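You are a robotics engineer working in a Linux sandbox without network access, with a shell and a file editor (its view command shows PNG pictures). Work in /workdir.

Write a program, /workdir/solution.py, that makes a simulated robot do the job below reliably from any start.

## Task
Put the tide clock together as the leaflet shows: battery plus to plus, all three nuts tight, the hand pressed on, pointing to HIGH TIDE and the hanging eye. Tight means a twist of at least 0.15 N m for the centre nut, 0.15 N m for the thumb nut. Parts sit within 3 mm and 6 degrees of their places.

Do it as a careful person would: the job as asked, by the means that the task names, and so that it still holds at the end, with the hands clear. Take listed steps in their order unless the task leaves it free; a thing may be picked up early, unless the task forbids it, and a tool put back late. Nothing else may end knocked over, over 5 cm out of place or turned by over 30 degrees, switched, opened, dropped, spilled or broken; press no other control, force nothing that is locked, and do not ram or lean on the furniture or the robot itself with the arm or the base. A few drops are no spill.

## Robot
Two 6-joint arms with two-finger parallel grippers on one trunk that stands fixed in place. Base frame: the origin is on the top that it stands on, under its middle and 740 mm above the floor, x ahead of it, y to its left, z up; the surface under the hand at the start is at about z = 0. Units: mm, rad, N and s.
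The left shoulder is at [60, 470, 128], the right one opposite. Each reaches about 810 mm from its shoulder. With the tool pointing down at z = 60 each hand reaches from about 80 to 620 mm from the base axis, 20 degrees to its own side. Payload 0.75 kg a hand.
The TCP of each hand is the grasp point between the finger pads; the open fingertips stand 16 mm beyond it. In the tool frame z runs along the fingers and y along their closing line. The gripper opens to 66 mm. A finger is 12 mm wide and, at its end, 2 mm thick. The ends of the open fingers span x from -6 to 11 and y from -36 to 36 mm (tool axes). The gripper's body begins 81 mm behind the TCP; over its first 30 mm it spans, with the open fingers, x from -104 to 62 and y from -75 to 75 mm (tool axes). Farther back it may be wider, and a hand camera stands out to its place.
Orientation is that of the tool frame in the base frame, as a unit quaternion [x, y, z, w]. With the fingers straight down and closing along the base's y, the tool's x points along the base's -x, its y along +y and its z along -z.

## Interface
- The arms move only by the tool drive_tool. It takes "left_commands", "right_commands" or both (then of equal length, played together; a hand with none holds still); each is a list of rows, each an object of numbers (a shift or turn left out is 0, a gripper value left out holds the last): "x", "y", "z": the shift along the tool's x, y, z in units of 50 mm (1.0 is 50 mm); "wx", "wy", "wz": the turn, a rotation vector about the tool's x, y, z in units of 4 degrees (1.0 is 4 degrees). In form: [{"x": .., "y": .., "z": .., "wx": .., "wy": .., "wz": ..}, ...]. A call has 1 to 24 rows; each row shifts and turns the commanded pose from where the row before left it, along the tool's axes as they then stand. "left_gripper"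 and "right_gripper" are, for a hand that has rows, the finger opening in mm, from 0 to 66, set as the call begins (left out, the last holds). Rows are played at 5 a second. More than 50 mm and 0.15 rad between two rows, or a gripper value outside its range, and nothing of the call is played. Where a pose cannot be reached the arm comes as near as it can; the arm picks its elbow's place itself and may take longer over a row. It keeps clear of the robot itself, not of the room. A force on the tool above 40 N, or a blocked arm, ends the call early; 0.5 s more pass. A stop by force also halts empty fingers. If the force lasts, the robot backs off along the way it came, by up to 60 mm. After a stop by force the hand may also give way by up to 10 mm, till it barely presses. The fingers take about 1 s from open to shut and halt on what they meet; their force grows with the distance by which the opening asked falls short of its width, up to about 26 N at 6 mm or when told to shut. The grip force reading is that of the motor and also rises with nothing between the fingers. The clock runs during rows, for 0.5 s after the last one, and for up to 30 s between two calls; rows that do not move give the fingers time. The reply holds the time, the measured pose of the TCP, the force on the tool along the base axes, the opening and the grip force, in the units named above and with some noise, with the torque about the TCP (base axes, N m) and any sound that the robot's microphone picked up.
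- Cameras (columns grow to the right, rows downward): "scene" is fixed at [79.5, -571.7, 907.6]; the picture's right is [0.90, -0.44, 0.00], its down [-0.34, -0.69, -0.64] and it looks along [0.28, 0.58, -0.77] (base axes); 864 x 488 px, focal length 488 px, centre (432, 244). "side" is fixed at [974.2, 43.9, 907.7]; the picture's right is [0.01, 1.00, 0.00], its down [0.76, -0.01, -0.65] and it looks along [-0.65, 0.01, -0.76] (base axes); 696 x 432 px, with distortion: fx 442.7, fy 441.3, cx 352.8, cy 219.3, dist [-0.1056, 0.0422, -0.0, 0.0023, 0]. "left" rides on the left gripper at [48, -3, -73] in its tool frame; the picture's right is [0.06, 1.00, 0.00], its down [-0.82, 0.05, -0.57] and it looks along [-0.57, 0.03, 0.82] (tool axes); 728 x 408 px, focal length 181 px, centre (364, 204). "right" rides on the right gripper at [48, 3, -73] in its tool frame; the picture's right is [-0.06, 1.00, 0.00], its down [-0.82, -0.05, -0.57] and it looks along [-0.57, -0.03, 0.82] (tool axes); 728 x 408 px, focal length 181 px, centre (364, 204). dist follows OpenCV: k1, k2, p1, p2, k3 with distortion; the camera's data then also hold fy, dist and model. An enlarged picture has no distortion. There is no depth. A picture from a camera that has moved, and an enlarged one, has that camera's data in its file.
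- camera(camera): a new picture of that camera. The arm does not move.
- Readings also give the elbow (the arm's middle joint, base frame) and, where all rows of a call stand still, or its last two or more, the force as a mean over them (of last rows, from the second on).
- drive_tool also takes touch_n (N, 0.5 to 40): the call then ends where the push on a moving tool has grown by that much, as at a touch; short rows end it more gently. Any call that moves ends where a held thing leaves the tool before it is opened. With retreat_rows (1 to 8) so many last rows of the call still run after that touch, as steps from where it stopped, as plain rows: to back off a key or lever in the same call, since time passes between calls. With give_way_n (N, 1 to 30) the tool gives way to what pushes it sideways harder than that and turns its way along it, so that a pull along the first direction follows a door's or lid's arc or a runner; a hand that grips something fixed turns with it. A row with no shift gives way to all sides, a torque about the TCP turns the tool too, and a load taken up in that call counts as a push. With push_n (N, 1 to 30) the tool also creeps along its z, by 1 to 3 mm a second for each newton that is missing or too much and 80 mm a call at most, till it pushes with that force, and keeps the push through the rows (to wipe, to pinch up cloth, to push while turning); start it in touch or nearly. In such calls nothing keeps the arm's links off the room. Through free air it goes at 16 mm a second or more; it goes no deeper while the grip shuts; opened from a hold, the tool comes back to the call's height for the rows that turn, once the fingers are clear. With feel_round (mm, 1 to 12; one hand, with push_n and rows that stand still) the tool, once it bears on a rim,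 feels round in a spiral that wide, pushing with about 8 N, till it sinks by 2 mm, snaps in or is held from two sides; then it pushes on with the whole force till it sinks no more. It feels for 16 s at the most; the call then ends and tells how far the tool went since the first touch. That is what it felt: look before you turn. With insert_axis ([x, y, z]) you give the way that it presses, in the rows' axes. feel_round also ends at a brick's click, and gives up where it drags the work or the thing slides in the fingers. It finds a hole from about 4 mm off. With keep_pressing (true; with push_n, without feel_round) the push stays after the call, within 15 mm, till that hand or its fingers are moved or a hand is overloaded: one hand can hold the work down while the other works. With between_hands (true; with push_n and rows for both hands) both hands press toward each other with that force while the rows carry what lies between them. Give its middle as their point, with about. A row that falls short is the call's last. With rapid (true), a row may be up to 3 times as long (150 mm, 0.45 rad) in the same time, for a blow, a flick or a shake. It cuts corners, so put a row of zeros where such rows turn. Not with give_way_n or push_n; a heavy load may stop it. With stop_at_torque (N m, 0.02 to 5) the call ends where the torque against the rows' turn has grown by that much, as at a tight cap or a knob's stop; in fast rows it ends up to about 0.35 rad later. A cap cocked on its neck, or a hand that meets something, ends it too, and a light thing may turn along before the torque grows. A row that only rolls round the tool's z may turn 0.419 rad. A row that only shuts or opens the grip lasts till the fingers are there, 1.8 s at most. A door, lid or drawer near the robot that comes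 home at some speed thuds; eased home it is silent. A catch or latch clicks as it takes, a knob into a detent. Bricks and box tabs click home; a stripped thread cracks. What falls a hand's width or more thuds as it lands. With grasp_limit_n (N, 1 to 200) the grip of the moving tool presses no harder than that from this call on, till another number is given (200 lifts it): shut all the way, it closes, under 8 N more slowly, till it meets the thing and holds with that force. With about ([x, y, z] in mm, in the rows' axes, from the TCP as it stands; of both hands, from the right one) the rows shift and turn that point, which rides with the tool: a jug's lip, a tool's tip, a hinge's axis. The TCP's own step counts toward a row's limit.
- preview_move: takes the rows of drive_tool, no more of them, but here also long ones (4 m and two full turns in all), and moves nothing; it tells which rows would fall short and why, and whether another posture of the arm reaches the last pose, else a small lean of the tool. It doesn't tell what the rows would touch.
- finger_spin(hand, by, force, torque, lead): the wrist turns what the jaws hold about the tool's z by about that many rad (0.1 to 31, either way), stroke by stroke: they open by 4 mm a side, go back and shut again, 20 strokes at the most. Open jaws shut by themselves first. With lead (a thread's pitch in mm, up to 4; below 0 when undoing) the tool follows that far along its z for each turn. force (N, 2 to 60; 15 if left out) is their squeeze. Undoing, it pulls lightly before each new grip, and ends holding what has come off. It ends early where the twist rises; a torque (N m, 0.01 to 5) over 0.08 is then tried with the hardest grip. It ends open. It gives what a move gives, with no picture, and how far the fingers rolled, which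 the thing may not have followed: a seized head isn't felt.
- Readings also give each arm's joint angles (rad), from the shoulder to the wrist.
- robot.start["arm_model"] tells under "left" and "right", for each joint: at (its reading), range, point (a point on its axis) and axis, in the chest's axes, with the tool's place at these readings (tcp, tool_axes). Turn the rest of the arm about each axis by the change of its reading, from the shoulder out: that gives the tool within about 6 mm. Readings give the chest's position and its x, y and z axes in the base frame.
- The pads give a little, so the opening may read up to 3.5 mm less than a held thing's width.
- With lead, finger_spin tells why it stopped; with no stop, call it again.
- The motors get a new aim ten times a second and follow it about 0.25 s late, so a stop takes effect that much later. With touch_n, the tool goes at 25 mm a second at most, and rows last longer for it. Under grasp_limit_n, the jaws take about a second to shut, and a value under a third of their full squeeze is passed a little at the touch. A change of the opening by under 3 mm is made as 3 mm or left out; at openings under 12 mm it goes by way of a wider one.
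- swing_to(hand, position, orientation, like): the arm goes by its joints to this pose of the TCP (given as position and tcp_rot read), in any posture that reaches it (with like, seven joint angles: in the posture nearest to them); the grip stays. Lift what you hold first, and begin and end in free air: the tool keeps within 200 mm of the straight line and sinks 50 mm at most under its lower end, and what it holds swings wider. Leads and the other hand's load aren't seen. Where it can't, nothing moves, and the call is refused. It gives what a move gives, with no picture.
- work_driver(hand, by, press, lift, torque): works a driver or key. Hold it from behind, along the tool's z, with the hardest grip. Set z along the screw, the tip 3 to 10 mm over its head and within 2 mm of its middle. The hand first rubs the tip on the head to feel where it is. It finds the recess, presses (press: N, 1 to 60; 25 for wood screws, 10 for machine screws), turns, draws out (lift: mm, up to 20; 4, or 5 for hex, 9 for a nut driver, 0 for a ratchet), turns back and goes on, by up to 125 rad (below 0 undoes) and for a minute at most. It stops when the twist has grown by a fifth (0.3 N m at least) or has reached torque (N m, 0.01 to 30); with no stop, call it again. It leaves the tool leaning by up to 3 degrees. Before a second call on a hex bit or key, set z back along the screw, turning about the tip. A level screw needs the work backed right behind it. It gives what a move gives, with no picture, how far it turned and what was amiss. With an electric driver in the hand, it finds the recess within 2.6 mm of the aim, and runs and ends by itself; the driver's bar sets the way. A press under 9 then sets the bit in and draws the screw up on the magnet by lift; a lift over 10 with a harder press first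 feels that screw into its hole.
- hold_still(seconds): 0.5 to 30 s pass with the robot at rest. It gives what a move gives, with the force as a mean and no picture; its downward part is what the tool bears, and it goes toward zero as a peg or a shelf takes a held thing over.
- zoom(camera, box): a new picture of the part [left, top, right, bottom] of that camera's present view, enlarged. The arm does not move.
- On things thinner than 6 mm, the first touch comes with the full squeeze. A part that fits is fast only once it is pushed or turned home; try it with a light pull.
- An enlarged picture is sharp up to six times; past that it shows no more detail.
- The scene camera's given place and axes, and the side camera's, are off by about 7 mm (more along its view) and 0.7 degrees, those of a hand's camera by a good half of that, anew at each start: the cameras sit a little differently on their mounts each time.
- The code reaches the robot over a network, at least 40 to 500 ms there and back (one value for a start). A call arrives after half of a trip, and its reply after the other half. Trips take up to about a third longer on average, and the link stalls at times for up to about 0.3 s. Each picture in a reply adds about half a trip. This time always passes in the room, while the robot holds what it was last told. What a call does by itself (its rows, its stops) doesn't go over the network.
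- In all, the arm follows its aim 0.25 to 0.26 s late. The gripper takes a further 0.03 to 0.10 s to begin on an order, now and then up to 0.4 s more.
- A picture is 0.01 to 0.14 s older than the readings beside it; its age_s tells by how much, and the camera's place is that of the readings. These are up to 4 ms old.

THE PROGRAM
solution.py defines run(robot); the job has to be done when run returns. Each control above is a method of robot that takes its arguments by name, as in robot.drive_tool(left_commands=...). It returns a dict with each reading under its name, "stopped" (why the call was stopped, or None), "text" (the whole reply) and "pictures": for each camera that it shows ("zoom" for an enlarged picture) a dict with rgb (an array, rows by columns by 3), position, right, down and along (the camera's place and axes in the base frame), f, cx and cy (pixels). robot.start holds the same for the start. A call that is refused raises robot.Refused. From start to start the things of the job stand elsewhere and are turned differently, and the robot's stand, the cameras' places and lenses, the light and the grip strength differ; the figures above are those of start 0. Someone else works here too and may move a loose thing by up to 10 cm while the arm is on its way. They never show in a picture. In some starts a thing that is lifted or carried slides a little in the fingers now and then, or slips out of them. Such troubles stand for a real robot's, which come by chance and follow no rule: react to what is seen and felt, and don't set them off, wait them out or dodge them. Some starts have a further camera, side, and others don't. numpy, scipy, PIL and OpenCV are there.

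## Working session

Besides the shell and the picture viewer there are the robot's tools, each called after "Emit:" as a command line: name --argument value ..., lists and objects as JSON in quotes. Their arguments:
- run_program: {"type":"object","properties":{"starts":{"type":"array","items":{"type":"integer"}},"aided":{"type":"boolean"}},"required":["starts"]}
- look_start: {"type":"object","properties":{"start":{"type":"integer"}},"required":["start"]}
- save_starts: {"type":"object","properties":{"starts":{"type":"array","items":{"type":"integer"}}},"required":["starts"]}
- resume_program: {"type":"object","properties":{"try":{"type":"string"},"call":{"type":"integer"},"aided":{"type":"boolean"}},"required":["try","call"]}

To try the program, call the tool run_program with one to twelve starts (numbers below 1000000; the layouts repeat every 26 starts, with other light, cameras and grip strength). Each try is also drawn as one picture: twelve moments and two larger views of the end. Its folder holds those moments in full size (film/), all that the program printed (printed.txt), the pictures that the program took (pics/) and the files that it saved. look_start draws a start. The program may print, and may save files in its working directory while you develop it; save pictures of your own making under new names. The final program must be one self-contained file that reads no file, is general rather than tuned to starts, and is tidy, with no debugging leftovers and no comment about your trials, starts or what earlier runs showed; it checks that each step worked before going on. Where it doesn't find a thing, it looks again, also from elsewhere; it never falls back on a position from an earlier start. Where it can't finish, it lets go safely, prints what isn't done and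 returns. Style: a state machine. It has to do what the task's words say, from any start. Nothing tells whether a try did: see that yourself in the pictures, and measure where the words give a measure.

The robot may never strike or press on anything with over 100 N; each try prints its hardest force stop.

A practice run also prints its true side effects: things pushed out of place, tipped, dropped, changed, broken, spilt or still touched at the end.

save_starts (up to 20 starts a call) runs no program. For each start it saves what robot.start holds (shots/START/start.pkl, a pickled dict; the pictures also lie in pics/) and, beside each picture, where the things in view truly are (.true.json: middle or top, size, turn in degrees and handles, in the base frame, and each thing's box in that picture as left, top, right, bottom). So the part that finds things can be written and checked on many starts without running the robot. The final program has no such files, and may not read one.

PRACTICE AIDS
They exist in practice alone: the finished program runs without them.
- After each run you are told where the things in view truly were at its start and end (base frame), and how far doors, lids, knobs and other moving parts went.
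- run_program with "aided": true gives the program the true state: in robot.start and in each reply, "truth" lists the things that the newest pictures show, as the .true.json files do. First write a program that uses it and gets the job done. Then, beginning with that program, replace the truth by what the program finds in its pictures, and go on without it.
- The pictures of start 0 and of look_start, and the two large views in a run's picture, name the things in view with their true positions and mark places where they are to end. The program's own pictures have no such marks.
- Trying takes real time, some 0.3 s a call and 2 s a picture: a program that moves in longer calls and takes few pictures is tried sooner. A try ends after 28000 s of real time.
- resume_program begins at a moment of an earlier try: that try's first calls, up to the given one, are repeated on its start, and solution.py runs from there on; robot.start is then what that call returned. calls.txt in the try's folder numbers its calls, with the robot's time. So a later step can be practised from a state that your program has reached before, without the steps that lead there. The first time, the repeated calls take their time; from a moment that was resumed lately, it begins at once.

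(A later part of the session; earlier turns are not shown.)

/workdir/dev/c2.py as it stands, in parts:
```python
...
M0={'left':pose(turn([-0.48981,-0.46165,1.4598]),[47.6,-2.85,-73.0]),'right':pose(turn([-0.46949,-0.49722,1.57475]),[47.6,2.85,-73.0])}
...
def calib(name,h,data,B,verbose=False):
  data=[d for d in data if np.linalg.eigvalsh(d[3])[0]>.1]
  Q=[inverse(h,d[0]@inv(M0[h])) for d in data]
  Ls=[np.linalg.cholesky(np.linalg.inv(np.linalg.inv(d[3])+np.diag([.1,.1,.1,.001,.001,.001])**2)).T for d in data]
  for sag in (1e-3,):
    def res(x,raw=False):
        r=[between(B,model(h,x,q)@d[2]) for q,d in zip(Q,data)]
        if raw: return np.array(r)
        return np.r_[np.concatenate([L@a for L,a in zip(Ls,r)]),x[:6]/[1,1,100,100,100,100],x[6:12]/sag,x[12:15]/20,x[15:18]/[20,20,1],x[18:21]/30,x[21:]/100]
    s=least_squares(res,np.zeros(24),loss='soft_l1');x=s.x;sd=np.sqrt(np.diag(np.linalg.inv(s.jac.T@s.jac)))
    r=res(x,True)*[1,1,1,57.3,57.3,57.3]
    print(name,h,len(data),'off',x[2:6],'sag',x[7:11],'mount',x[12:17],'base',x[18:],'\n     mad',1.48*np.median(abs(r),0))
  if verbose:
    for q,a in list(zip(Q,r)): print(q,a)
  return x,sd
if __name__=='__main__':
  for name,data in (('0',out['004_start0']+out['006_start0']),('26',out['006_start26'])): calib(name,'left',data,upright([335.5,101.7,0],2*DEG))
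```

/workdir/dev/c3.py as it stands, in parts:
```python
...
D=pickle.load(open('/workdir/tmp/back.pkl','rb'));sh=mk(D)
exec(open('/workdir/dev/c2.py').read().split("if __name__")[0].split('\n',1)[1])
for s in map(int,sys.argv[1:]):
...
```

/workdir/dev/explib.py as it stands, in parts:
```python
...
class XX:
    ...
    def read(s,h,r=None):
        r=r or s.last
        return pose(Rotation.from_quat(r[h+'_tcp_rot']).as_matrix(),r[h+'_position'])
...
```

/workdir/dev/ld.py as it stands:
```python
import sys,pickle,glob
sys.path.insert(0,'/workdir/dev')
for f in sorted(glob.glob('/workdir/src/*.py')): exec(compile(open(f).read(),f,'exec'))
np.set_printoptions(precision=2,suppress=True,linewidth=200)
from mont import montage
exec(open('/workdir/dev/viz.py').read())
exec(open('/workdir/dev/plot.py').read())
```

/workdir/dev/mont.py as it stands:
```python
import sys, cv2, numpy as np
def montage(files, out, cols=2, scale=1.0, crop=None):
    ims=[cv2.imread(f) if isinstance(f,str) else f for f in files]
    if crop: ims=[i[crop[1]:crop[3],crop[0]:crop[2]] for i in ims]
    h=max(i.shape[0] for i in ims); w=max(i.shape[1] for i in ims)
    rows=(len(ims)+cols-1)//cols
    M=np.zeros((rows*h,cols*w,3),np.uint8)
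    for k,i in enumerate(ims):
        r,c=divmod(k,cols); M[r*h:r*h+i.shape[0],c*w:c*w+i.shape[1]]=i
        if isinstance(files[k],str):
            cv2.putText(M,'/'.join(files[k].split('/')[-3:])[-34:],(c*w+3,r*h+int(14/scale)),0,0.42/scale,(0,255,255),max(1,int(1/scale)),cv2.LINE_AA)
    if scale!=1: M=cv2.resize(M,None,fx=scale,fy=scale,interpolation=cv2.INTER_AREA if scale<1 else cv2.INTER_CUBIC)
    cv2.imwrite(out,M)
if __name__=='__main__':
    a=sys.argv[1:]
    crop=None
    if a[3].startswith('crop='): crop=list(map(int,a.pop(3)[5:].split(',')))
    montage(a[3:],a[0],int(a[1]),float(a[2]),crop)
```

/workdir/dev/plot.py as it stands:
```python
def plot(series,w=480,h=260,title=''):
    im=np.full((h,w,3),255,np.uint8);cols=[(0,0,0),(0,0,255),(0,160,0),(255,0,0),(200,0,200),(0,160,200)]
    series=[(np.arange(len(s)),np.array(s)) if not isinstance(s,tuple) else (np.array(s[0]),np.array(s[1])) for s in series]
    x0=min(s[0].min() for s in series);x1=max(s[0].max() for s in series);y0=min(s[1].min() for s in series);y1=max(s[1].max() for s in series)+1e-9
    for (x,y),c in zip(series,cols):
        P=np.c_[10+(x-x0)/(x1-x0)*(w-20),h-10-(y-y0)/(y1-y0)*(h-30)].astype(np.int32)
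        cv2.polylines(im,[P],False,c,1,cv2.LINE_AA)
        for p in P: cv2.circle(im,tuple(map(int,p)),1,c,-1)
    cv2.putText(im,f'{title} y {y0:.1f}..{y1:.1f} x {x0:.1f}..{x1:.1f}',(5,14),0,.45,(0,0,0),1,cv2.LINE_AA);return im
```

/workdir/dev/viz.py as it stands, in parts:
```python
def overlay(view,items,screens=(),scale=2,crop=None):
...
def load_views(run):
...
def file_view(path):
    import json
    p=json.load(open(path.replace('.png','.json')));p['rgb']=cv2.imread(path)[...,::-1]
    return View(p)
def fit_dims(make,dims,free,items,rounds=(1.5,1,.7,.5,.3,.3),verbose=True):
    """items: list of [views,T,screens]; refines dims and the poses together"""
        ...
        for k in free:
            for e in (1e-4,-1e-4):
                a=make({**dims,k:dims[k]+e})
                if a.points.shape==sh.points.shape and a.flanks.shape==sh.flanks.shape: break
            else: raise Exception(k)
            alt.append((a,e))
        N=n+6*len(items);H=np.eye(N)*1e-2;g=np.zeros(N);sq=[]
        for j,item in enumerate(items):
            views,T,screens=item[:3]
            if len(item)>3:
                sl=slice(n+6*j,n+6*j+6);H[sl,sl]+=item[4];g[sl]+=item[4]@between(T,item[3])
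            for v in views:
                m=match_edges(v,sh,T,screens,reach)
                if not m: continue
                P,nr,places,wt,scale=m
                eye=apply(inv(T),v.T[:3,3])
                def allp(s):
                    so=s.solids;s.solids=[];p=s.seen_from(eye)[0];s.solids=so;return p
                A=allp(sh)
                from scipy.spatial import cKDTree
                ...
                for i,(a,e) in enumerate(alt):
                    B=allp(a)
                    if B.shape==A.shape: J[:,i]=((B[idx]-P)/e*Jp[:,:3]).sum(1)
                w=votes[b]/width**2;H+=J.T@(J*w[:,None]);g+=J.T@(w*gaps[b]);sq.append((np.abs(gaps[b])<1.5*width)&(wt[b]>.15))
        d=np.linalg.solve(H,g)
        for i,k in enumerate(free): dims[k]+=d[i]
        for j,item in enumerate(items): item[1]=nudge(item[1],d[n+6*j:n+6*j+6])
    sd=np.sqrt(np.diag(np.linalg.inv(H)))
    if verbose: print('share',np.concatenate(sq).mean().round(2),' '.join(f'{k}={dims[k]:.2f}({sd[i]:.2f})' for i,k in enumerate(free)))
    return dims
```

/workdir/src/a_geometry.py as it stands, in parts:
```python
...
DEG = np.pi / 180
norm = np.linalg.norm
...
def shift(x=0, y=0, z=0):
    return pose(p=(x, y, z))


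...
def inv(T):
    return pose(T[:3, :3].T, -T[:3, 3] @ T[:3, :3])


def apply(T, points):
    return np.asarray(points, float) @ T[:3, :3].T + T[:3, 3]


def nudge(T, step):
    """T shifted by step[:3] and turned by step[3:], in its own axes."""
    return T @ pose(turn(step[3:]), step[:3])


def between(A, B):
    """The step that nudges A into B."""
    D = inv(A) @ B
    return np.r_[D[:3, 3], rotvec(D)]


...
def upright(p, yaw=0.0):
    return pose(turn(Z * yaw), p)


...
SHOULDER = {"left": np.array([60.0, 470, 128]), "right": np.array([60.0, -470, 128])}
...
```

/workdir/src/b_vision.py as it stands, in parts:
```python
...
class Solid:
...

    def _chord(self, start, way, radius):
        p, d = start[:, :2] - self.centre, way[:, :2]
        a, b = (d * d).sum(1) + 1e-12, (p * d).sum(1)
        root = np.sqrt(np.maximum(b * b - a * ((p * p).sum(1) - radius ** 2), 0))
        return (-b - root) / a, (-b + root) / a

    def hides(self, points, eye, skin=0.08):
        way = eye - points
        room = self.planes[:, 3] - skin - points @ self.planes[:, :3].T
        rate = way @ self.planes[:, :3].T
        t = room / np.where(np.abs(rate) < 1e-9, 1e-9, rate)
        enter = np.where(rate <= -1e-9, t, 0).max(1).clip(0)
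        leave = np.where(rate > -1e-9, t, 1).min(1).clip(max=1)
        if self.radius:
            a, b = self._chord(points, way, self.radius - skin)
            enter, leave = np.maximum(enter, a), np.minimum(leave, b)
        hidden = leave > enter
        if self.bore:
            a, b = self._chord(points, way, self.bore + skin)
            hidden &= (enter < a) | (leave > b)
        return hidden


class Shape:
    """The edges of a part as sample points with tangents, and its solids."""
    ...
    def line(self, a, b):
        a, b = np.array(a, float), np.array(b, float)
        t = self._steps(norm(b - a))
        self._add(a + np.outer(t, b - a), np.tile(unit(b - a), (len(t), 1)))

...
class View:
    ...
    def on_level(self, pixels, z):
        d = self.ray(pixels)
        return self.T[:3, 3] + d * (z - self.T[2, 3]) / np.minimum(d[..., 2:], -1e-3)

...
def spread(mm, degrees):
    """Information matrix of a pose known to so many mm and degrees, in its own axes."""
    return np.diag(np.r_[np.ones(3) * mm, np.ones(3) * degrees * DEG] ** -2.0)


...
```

View /workdir/tmp/a.png

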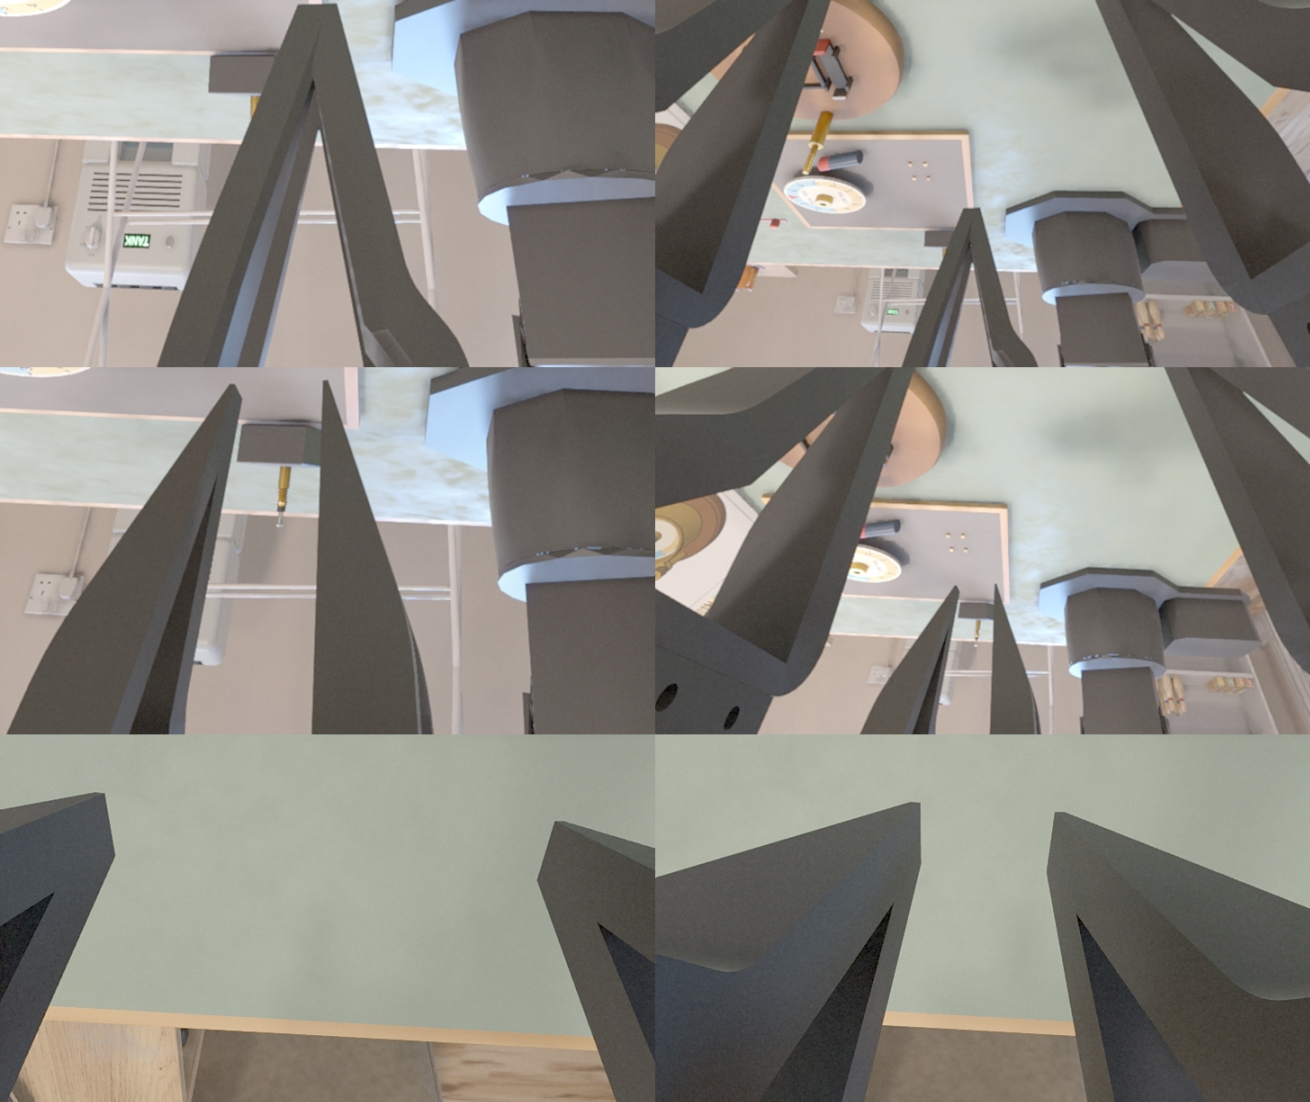

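```bash
cd /workdir && python3 - <<'E'
import re
s=open('dev/viz.py').read()
s=s.replace("""            views,T,screens=item[:3]
""","""            views,T,screens=item[:3]
            if len(item)>3:
                sl=slice(n+6*j,n+6*j+6);H[sl,sl]+=item[4];g[sl]+=item[4]@between(T,item[3])
""")
open('dev/viz.py','w').write(s)
s=open('dev/c2.py').read()
s=s.replace("for sag in (1e-3,50):","for sag in (1e-3,):").replace("if __name__","  return x,sd\nif __name__")
open('dev/c2.py','w').write(s)
E
cat > dev/m_fing.py <<'E'
exec(open('/workdir/dev/c2.py').read().split("if __name__")[0])
def O(d): return type('o',(),d)
def fingers(d,w=66):
    g=O(d);s=Shape(.7)
    for sg in(1,-1):
        y=sg*(w/2+g.y0)
        s.line((g.xp,y,16),(g.xm,y,16))
        s.line((g.xm,y,16),(g.xm-g.sm*25,y,-9))
        s.line((g.xp,y+sg*g.t,16),(g.xp+g.sp*25,y+sg*(g.t+g.so*25),-9))
        s.line((g.xp,y,16),(g.xp+g.sp*25,y,-9))
    return s
d=dict(y0=0,xp=4,xm=-4,t=1.5,sm=.33,sp=.33,so=.45)
items=[];it20=[]
for s in (1,2,3,4):
    V=load_views(f'007_start{s}')
    for h in SHOULDER:
        res,T0=pickle.load(open(f'/workdir/tmp/cal_{s}_{h}.pkl','rb'))
        if len(res)<8: continue
        x,sd=calib(s,h,res,T0);print('   sd',sd[12:17])
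        for k,L in ((0,items),(1,it20)):
            v=[v for v in V if v.side==h][k];v.T=nudge(np.eye(4),x[12:18]*S)@M0[h]
            rng=np.random.default_rng(0);w=v.last[h+'_grip_width']
            f=max([fit([v],fingers(d,w),shift(*rng.normal(size=3)*2),spread(5,.3),4) for _ in range(10)],key=lambda f:f.count)
            L.append([[v],f.T,[],np.eye(4),spread(1,.2)*10])
for L,w in ((items,66),(it20,20)):
    d=fit_dims(lambda d:fingers(d,w),d,['xp','xm','t','sm','sp','so']+['y0']*(w==20),L,rounds=(2,1.5,1,.7,.5,.3,.3))
    for it in L: print(between(np.eye(4),it[1])*[1,1,1,57,57,57],it[0][0].last[it[0][0].side+'_grip_width'])
montage([overlay(it[0][0],[(fingers(d,w),it[1])],[],1) for it,w in ((items[0],66),(it20[0],20))]+[cv2.imread('/workdir/shots/0/pics/000_side.png'),cv2.imread('/workdir/shots/3/pics/000_scene.png')],'/workdir/tmp/a.png',2,.8)
E
python3 dev/m_fing.py | sed 's/  */ /g' | sed 's/off.*mount/mount/'
```

```text
1 left 15 mount [-6.38 0.1 6.26 2.29 -3.91] base [-7.8 0.47 0.12 1.74 11.82 -2.07] 
 mad [0.17 0.11 0.17 0.03 0.06 0.03]
 sd [0.11 0.11 0.31 0.67 0.74]
1 right 15 mount [-0.95 -0.89 1.77 5.29 4.78] base [ 1.02 -0.19 -0.39 0.53 4.44 3.15] 
 mad [0.1 0.12 0.12 0.08 0.01 0.02]
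 sd [0.18 0.15 0.26 0.73 0.8 ]
2 left 15 mount [ 1.55 2.1 2.24 -1.25 3.35] base [ 6.86 1.07 -1.02 -3.39 9.05 7.16] 
 mad [0.13 0.12 0.13 0.03 0.06 0.02]
 sd [0.11 0.11 0.45 0.61 0.61]
2 right 9 mount [ 0.68 2.13 5.91 -0.1 5.24] base [-9.41 -0.85 0.12 0.69 3.1 1.34] 
 mad [0.11 0.11 0.1 0.03 0.03 0.02]
 sd [0.63 0.71 0.69 1.13 1.42]
3 left 16 mount [ 3.69 2. -3.76 0.92 -5.13] base [-8.53 1.26 -0.38 1.34 0.79 -7.01] 
 mad [0.07 0.17 0.18 0.07 0.04 0.01]
 sd [0.1 0.09 0.41 0.54 0.57]
3 right 8 mount [ 1.72 2.13 5.12 -0.11 -2.56] base [-10.25 0.91 0.39 -3.63 -2.79 -16.57] 
 mad [0.12 0.25 0.12 0.1 0.06 0.02]
 sd [0.54 0.46 0.68 1.37 2.17]
4 left 16 mount [ 6.01 1.51 -3.11 1.95 1.34] base [-0.33 -0.07 -0.07 1.32 -5.64 -4.32] 
 mad [0.08 0.11 0.13 0.1 0.04 0.03]
 sd [0.1 0.09 0.33 0.52 0.58]
share 0.86 xp=8.84(0.12) xm=-1.69(0.12) t=-0.06(0.08) sm=0.17(0.00) sp=0.34(0.00) so=0.01(0.00)
[-0.48 -0.17 -0.14 -0.03 0.07 0.07] 65.9
[-0.37 0.2 -0.2 0. 0.11 0. ] 65.9
[-0.03 -0.01 0.39 0.01 -0.01 0.02] 66.0
[-0.28 0.71 0.9 0.07 -0.01 -0.07] 66.0
[ 0.16 -0.07 0.33 -0.07 -0.08 0.14] 66.1
[ 0.64 -0.4 -0.63 0.15 -0.02 -0.15] 66.1
[ 0.35 -0.13 0.21 -0.13 -0.05 0.2 ] 66.0
share 0.42 xp=12.11(0.15) xm=-2.00(0.16) t=-2.84(0.11) sm=-0.09(0.00) sp=0.33(0.00) so=0.02(0.01) y0=0.04(0.02)
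[-0.75 -0.11 0.6 -0.01 -0.01 -0.01] 19.7
[ 0.21 0.31 -0.35 0.07 0.01 -0.01] 20.5
[-0.07 -0.06 0.49 -0.03 -0. -0.01] 20.2
[ 0.23 0.83 0.2 0.05 -0.01 0. ] 20.2
[ 1. -0.09 -0.4 -0.04 0. 0. ] 20.5
[-1.04 -0.38 -0.42 0.02 0.01 -0. ] 19.8
[ 0.43 -0.08 0.02 -0.07 0. 0.02] 20.0
```

View /workdir/tmp/a.png

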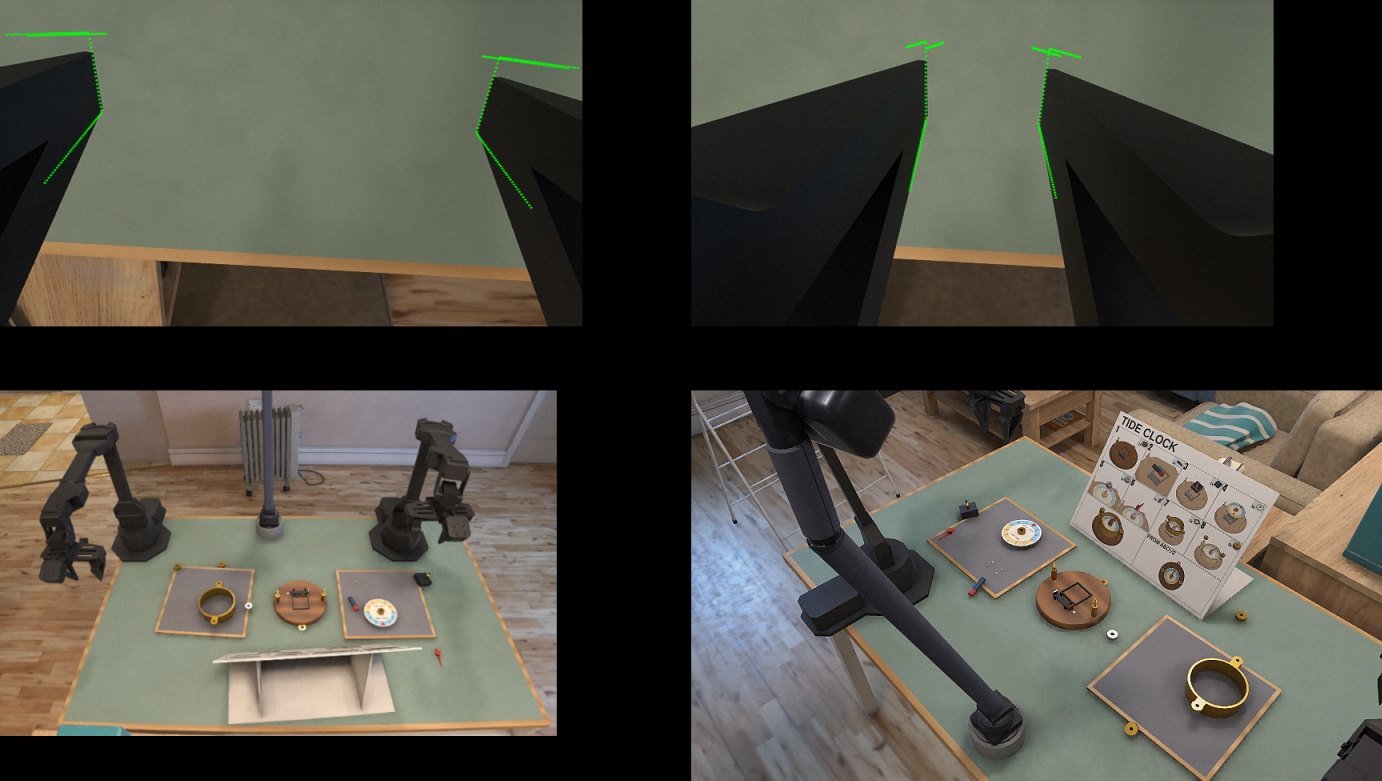

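```bash
cd /workdir && python3 - <<'E'
s=open('dev/m_fing.py').read()
s=s.replace("        s.line((g.xp,y,16),(g.xp+g.sp*25,y,-9))\n","")
s=s.replace("d=dict(y0=0,xp=4,xm=-4,t=1.5,sm=.33,sp=.33,so=.45)","d=dict(y0=0,xp=6.7,xm=-1.7,t=1.3,sm=.36,sp=.2,so=.4)")
s=s.replace("for L,w in ((items,66)","""v=items[0][0][0]
for u in ((114,65),(127.5,140),(0,402),(59,177),(0,300)):
    r=v.ray(u);print(v.T[:3,3]+r*(-33-v.T[1,3])/r[1])
v=it20[0][0][0]
for u in ((294,76),(294,150),(250,408),(265,185),(100,275)):
    r=v.ray(u);print(v.T[:3,3]+r*(-9.85-v.T[1,3])/r[1])
for L,w in ((items,66)""")
s=s.replace("+[cv2.imread('/workdir/shots/0/pics/000_side.png'),cv2.imread('/workdir/shots/3/pics/000_scene.png')]","")
open('dev/m_fing.py','w').write(s)
E
python3 dev/m_fing.py | sed 's/  */ /g' | tail -26
```

```text
[ 8.7 -33. 15.17]
[ -2.25 -33. 15.58]
[ -7.43 -33. -26.39]
[ 4.3 -33. -5.84]
[ 0.77 -33. -21.7 ]
[ 8.76 -9.85 14.81]
[-1.89 -9.85 14.64]
[ -4.3 -9.85 -28.49]
[ 10.16 -9.85 -14.93]
[ 28.58 -9.85 -51. ]
share 0.95 xp=9.09(0.22) xm=-1.69(0.12) t=-0.76(0.59) sm=0.16(0.00) sp=0.21(0.01) so=0.42(0.04)
[-0.34 -0.11 0.11 -0.07 0.04 0.16] 65.9
[-0.3 0.22 -0.05 -0.01 0.02 0.05] 65.9
[-0.03 -0.02 0.37 0.03 -0.01 -0.03] 66.0
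[-0.31 0.72 0.81 -0.01 0.01 0.08] 66.0
[ 0.13 -0.07 0.27 -0.04 -0.02 0.1 ] 66.1
[ 0.6 -0.41 -0.65 0.12 -0.01 -0.06] 66.1
[ 0.25 -0.12 0.07 -0.16 -0.03 0.27] 66.0
share 0.89 xp=8.68(0.21) xm=-1.86(0.16) t=0.94(0.36) sm=-0.09(0.00) sp=0.21(0.01) so=0.43(0.02) y0=0.05(0.02)
[-0.61 -0.13 0.87 -0.03 0.01 0.1 ] 19.7
[-0.06 0.3 -0.56 0.05 0.03 0.02] 20.5
[-0.24 -0.07 0.7 -0.04 -0. 0.02] 20.2
[-0.13 0.76 0.29 -0.02 0.01 0.03] 20.2
[ 0.59 -0.11 -0.86 -0.07 0.01 0.06] 20.5
[ 0.18 -0.42 -0.03 0.01 -0.05 0.01] 19.8
[ 0.28 -0.13 -0.2 -0.15 -0. 0.11] 20.0
```

View /workdir/tmp/a.png

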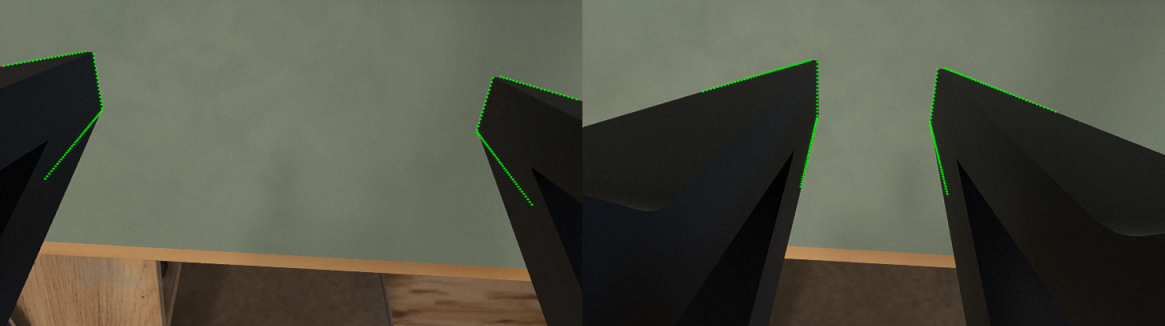

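```bash
cd /workdir && python3 - <<'E'
s=open('dev/m_fing.py').read()
s=s.replace("s.line((g.xm,y,16),(g.xm-g.sm*25,y,-9))","s.line((g.xm,y,16),(g.xm-g.sm*25,y+sg*.33,-9))")
s=s.replace("d=dict(y0=0,xp=6.7,xm=-1.7,t=1.3,sm=.36,sp=.2,so=.4)","d=dict(y0=0,xp=8.7,xm=-1.8,t=1.,sm=.16,sp=.21,so=.42)")
s=s.replace("['xp','xm','t','sm','sp','so']","['xp','xm','sm','sp']")
open('dev/m_fing.py','w').write(s)
s=open('src/b_vision.py').read()
s=s.replace('''    def _chord(self''','''    def distance(self, points):
        d = (points @ self.planes[:, :3].T - self.planes[:, 3]).max(1)
        if self.radius:
            r = norm(points[:, :2] - self.centre, axis=1)
            d = np.maximum(d, np.maximum(r - self.radius, self.bore - r) if self.bore else r - self.radius)
        return d

    def _chord(self''')
s=s.replace('''    def hides(self, points, eye, skin=0.08):
        hidden = np.zeros''','''    def distance(self, points):
        return np.min([solid.distance(points) for solid in self.solids], axis=0)

    def hides(self, points, eye, skin=0.08):
        hidden = np.zeros''')
open('src/b_vision.py','w').write(s)
s=open('dev/viz.py').read().replace(":.2f}({sd",":.3f}({sd");open('dev/viz.py','w').write(s)
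E
python3 dev/m_fing.py | sed 's/  */ /g' | tail -16
cat > tmp/v.py <<'E'
exec(open('/workdir/dev/ld.py').read())
import json
def O(d): return type('o',(),d)
def leaf(d):
    g=O(d);s=Shape(8)
    c=[(g.x0,-210,g.z0),(g.x0,210,g.z0),(g.x1,210,g.z1),(g.x1,-210,g.z1)]
    for a,b in zip(c,c[1:]+c[:1]): s.line(a,b)
    return s
for s,px in ((3,[(474,169),(642,286),(536,27),(736,127)]),(0,[(420,205),(532,285),(471,81),(591,146)])):
    v=file_view(f'/workdir/shots/{s}/pics/000_scene.png');tr=json.load(open(f'shots/{s}/pics/000_scene.true.json'))['things']
    t=[t for t in tr if 'leaflet' in t['name']][0];T=upright([*t['centre'][:2],0],(t['yaw']+90)*DEG)
    print([apply(inv(T),v.on_level(np.array(p),z)) for p,z in zip(px,(3,3,264,264))])
for s in range(13):
    tr=sum([json.load(open(f))['things'] for f in glob.glob(f'shots/{s}/pics/*.true.json')],[])
    g=lambda n:[(t['centre'][:2],t['yaw']+90) for t in tr if n in t['name']][:1]
    print(s,g('back'),g('leaflet'),g('movement board'),g('porthole board'))
E
python3 tmp/v.py
```

```text
share 0.99 xp=8.555(0.12) xm=-1.692(0.12) sm=0.191(0.00) sp=0.206(0.00)
[-0.24 -0.1 0.18 -0.05 0.04 0.15] 65.9
[-0.27 0.21 -0.01 -0.02 0.02 0.07] 65.9
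[-0.04 -0.01 0.36 0.03 -0.01 -0.03] 66.0
[-0.32 0.71 0.79 -0.02 0.02 0.11] 66.0
[ 0.11 -0.06 0.24 -0.03 -0.03 0.1 ] 66.1
[ 0.56 -0.42 -0.7 0.09 -0.01 -0.01] 66.1
[ 0.2 -0.12 0.02 -0.15 -0.02 0.27] 66.0
share 0.91 xp=8.655(0.13) xm=-1.844(0.16) sm=-0.034(0.00) sp=0.211(0.00) y0=0.040(0.02)
[-0.63 -0.12 0.9 -0.04 0.02 0.1 ] 19.7
[-0.04 0.29 -0.63 0.06 0.03 0. ] 20.5
[-0.22 -0.06 0.65 -0.03 -0. 0.03] 20.2
[-0.15 0.75 0.33 -0.01 0. 0.02] 20.2
[ 0.6 -0.12 -0.86 -0.07 0.01 0.07] 20.5
[ 0.17 -0.43 0.01 0.02 -0.05 -0. ] 19.8
[ 0.28 -0.12 -0.19 -0.15 -0.01 0.11] 20.0
[array([-70.45, 197.57,   3.  ]), array([ -61.75, -220.47,    3.  ]), array([ 76.21, 203.47, 264.  ]), array([  85.34, -213.71,  264.  ])]
[array([-138.85,  137.1 ,    3.  ]), array([ -43.43, -210.75,    3.  ]), array([ 48.09, 211.6 , 264.  ]), array([ 129.56, -118.1 ,  264.  ])]
0 [([344.0, 102.0], 2.0)] [([593.0, 115.0], 4.0)] [([335.0, 360.0], 0.0)] [([323.0, -188.0], -3.0)]
1 [([265.0, 37.0], -1.0)] [([550.0, 50.0], 0.0)] [([294.0, 328.0], -2.0)] [([285.0, -210.0], 0.0)]
2 [([305.0, 100.0], 0.0)] [([600.0, 100.0], 0.0)] [([344.0, 367.0], -1.0)] [([335.0, -160.0], 0.0)]
3 [([337.0, 134.0], -6.0)] [([596.0, 111.0], -3.0)] [([336.0, 390.0], 0.0)] [([321.0, -173.0], 2.0)]
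4 [([305.0, 100.0], 0.0)] [([595.0, 75.0], 0.0)] [([335.0, 360.0], 0.0)] [([298.0, -165.0], -3.0)]
5 [([305.0, 100.0], 0.0)] [] [([335.0, 360.0], 0.0)] [([330.0, -151.0], 6.0)]
6 [([305.0, 100.0], 0.0)] [] [([346.0, 372.0], -2.0)] [([351.0, -148.0], -1.0)]
7 [([320.0, 95.0], -2.0)] [([594.0, 73.0], 4.0)] [([335.0, 360.0], 0.0)] [([301.0, -155.0], 2.0)]
8 [([311.0, 78.0], 4.0)] [([600.0, 100.0], 0.0)] [([335.0, 360.0], 0.0)] [([331.0, -168.0], -1.0)]
9 [([316.0, 37.0], -1.0)] [] [([305.0, 346.0], 5.0)] [([334.0, -202.0], 2.0)]
10 [([346.0, 96.0], -4.0)] [([600.0, 100.0], 0.0)] [([335.0, 360.0], 0.0)] [([338.0, -157.0], -2.0)]
11 [([311.0, 92.0], -3.0)] [] [([338.0, 369.0], -1.0)] [([335.0, -160.0], 0.0)]
12 [([341.0, 116.0], 3.0)] [] [([335.0, 360.0], 0.0)] [([294.0, -177.0], 2.0)]
```

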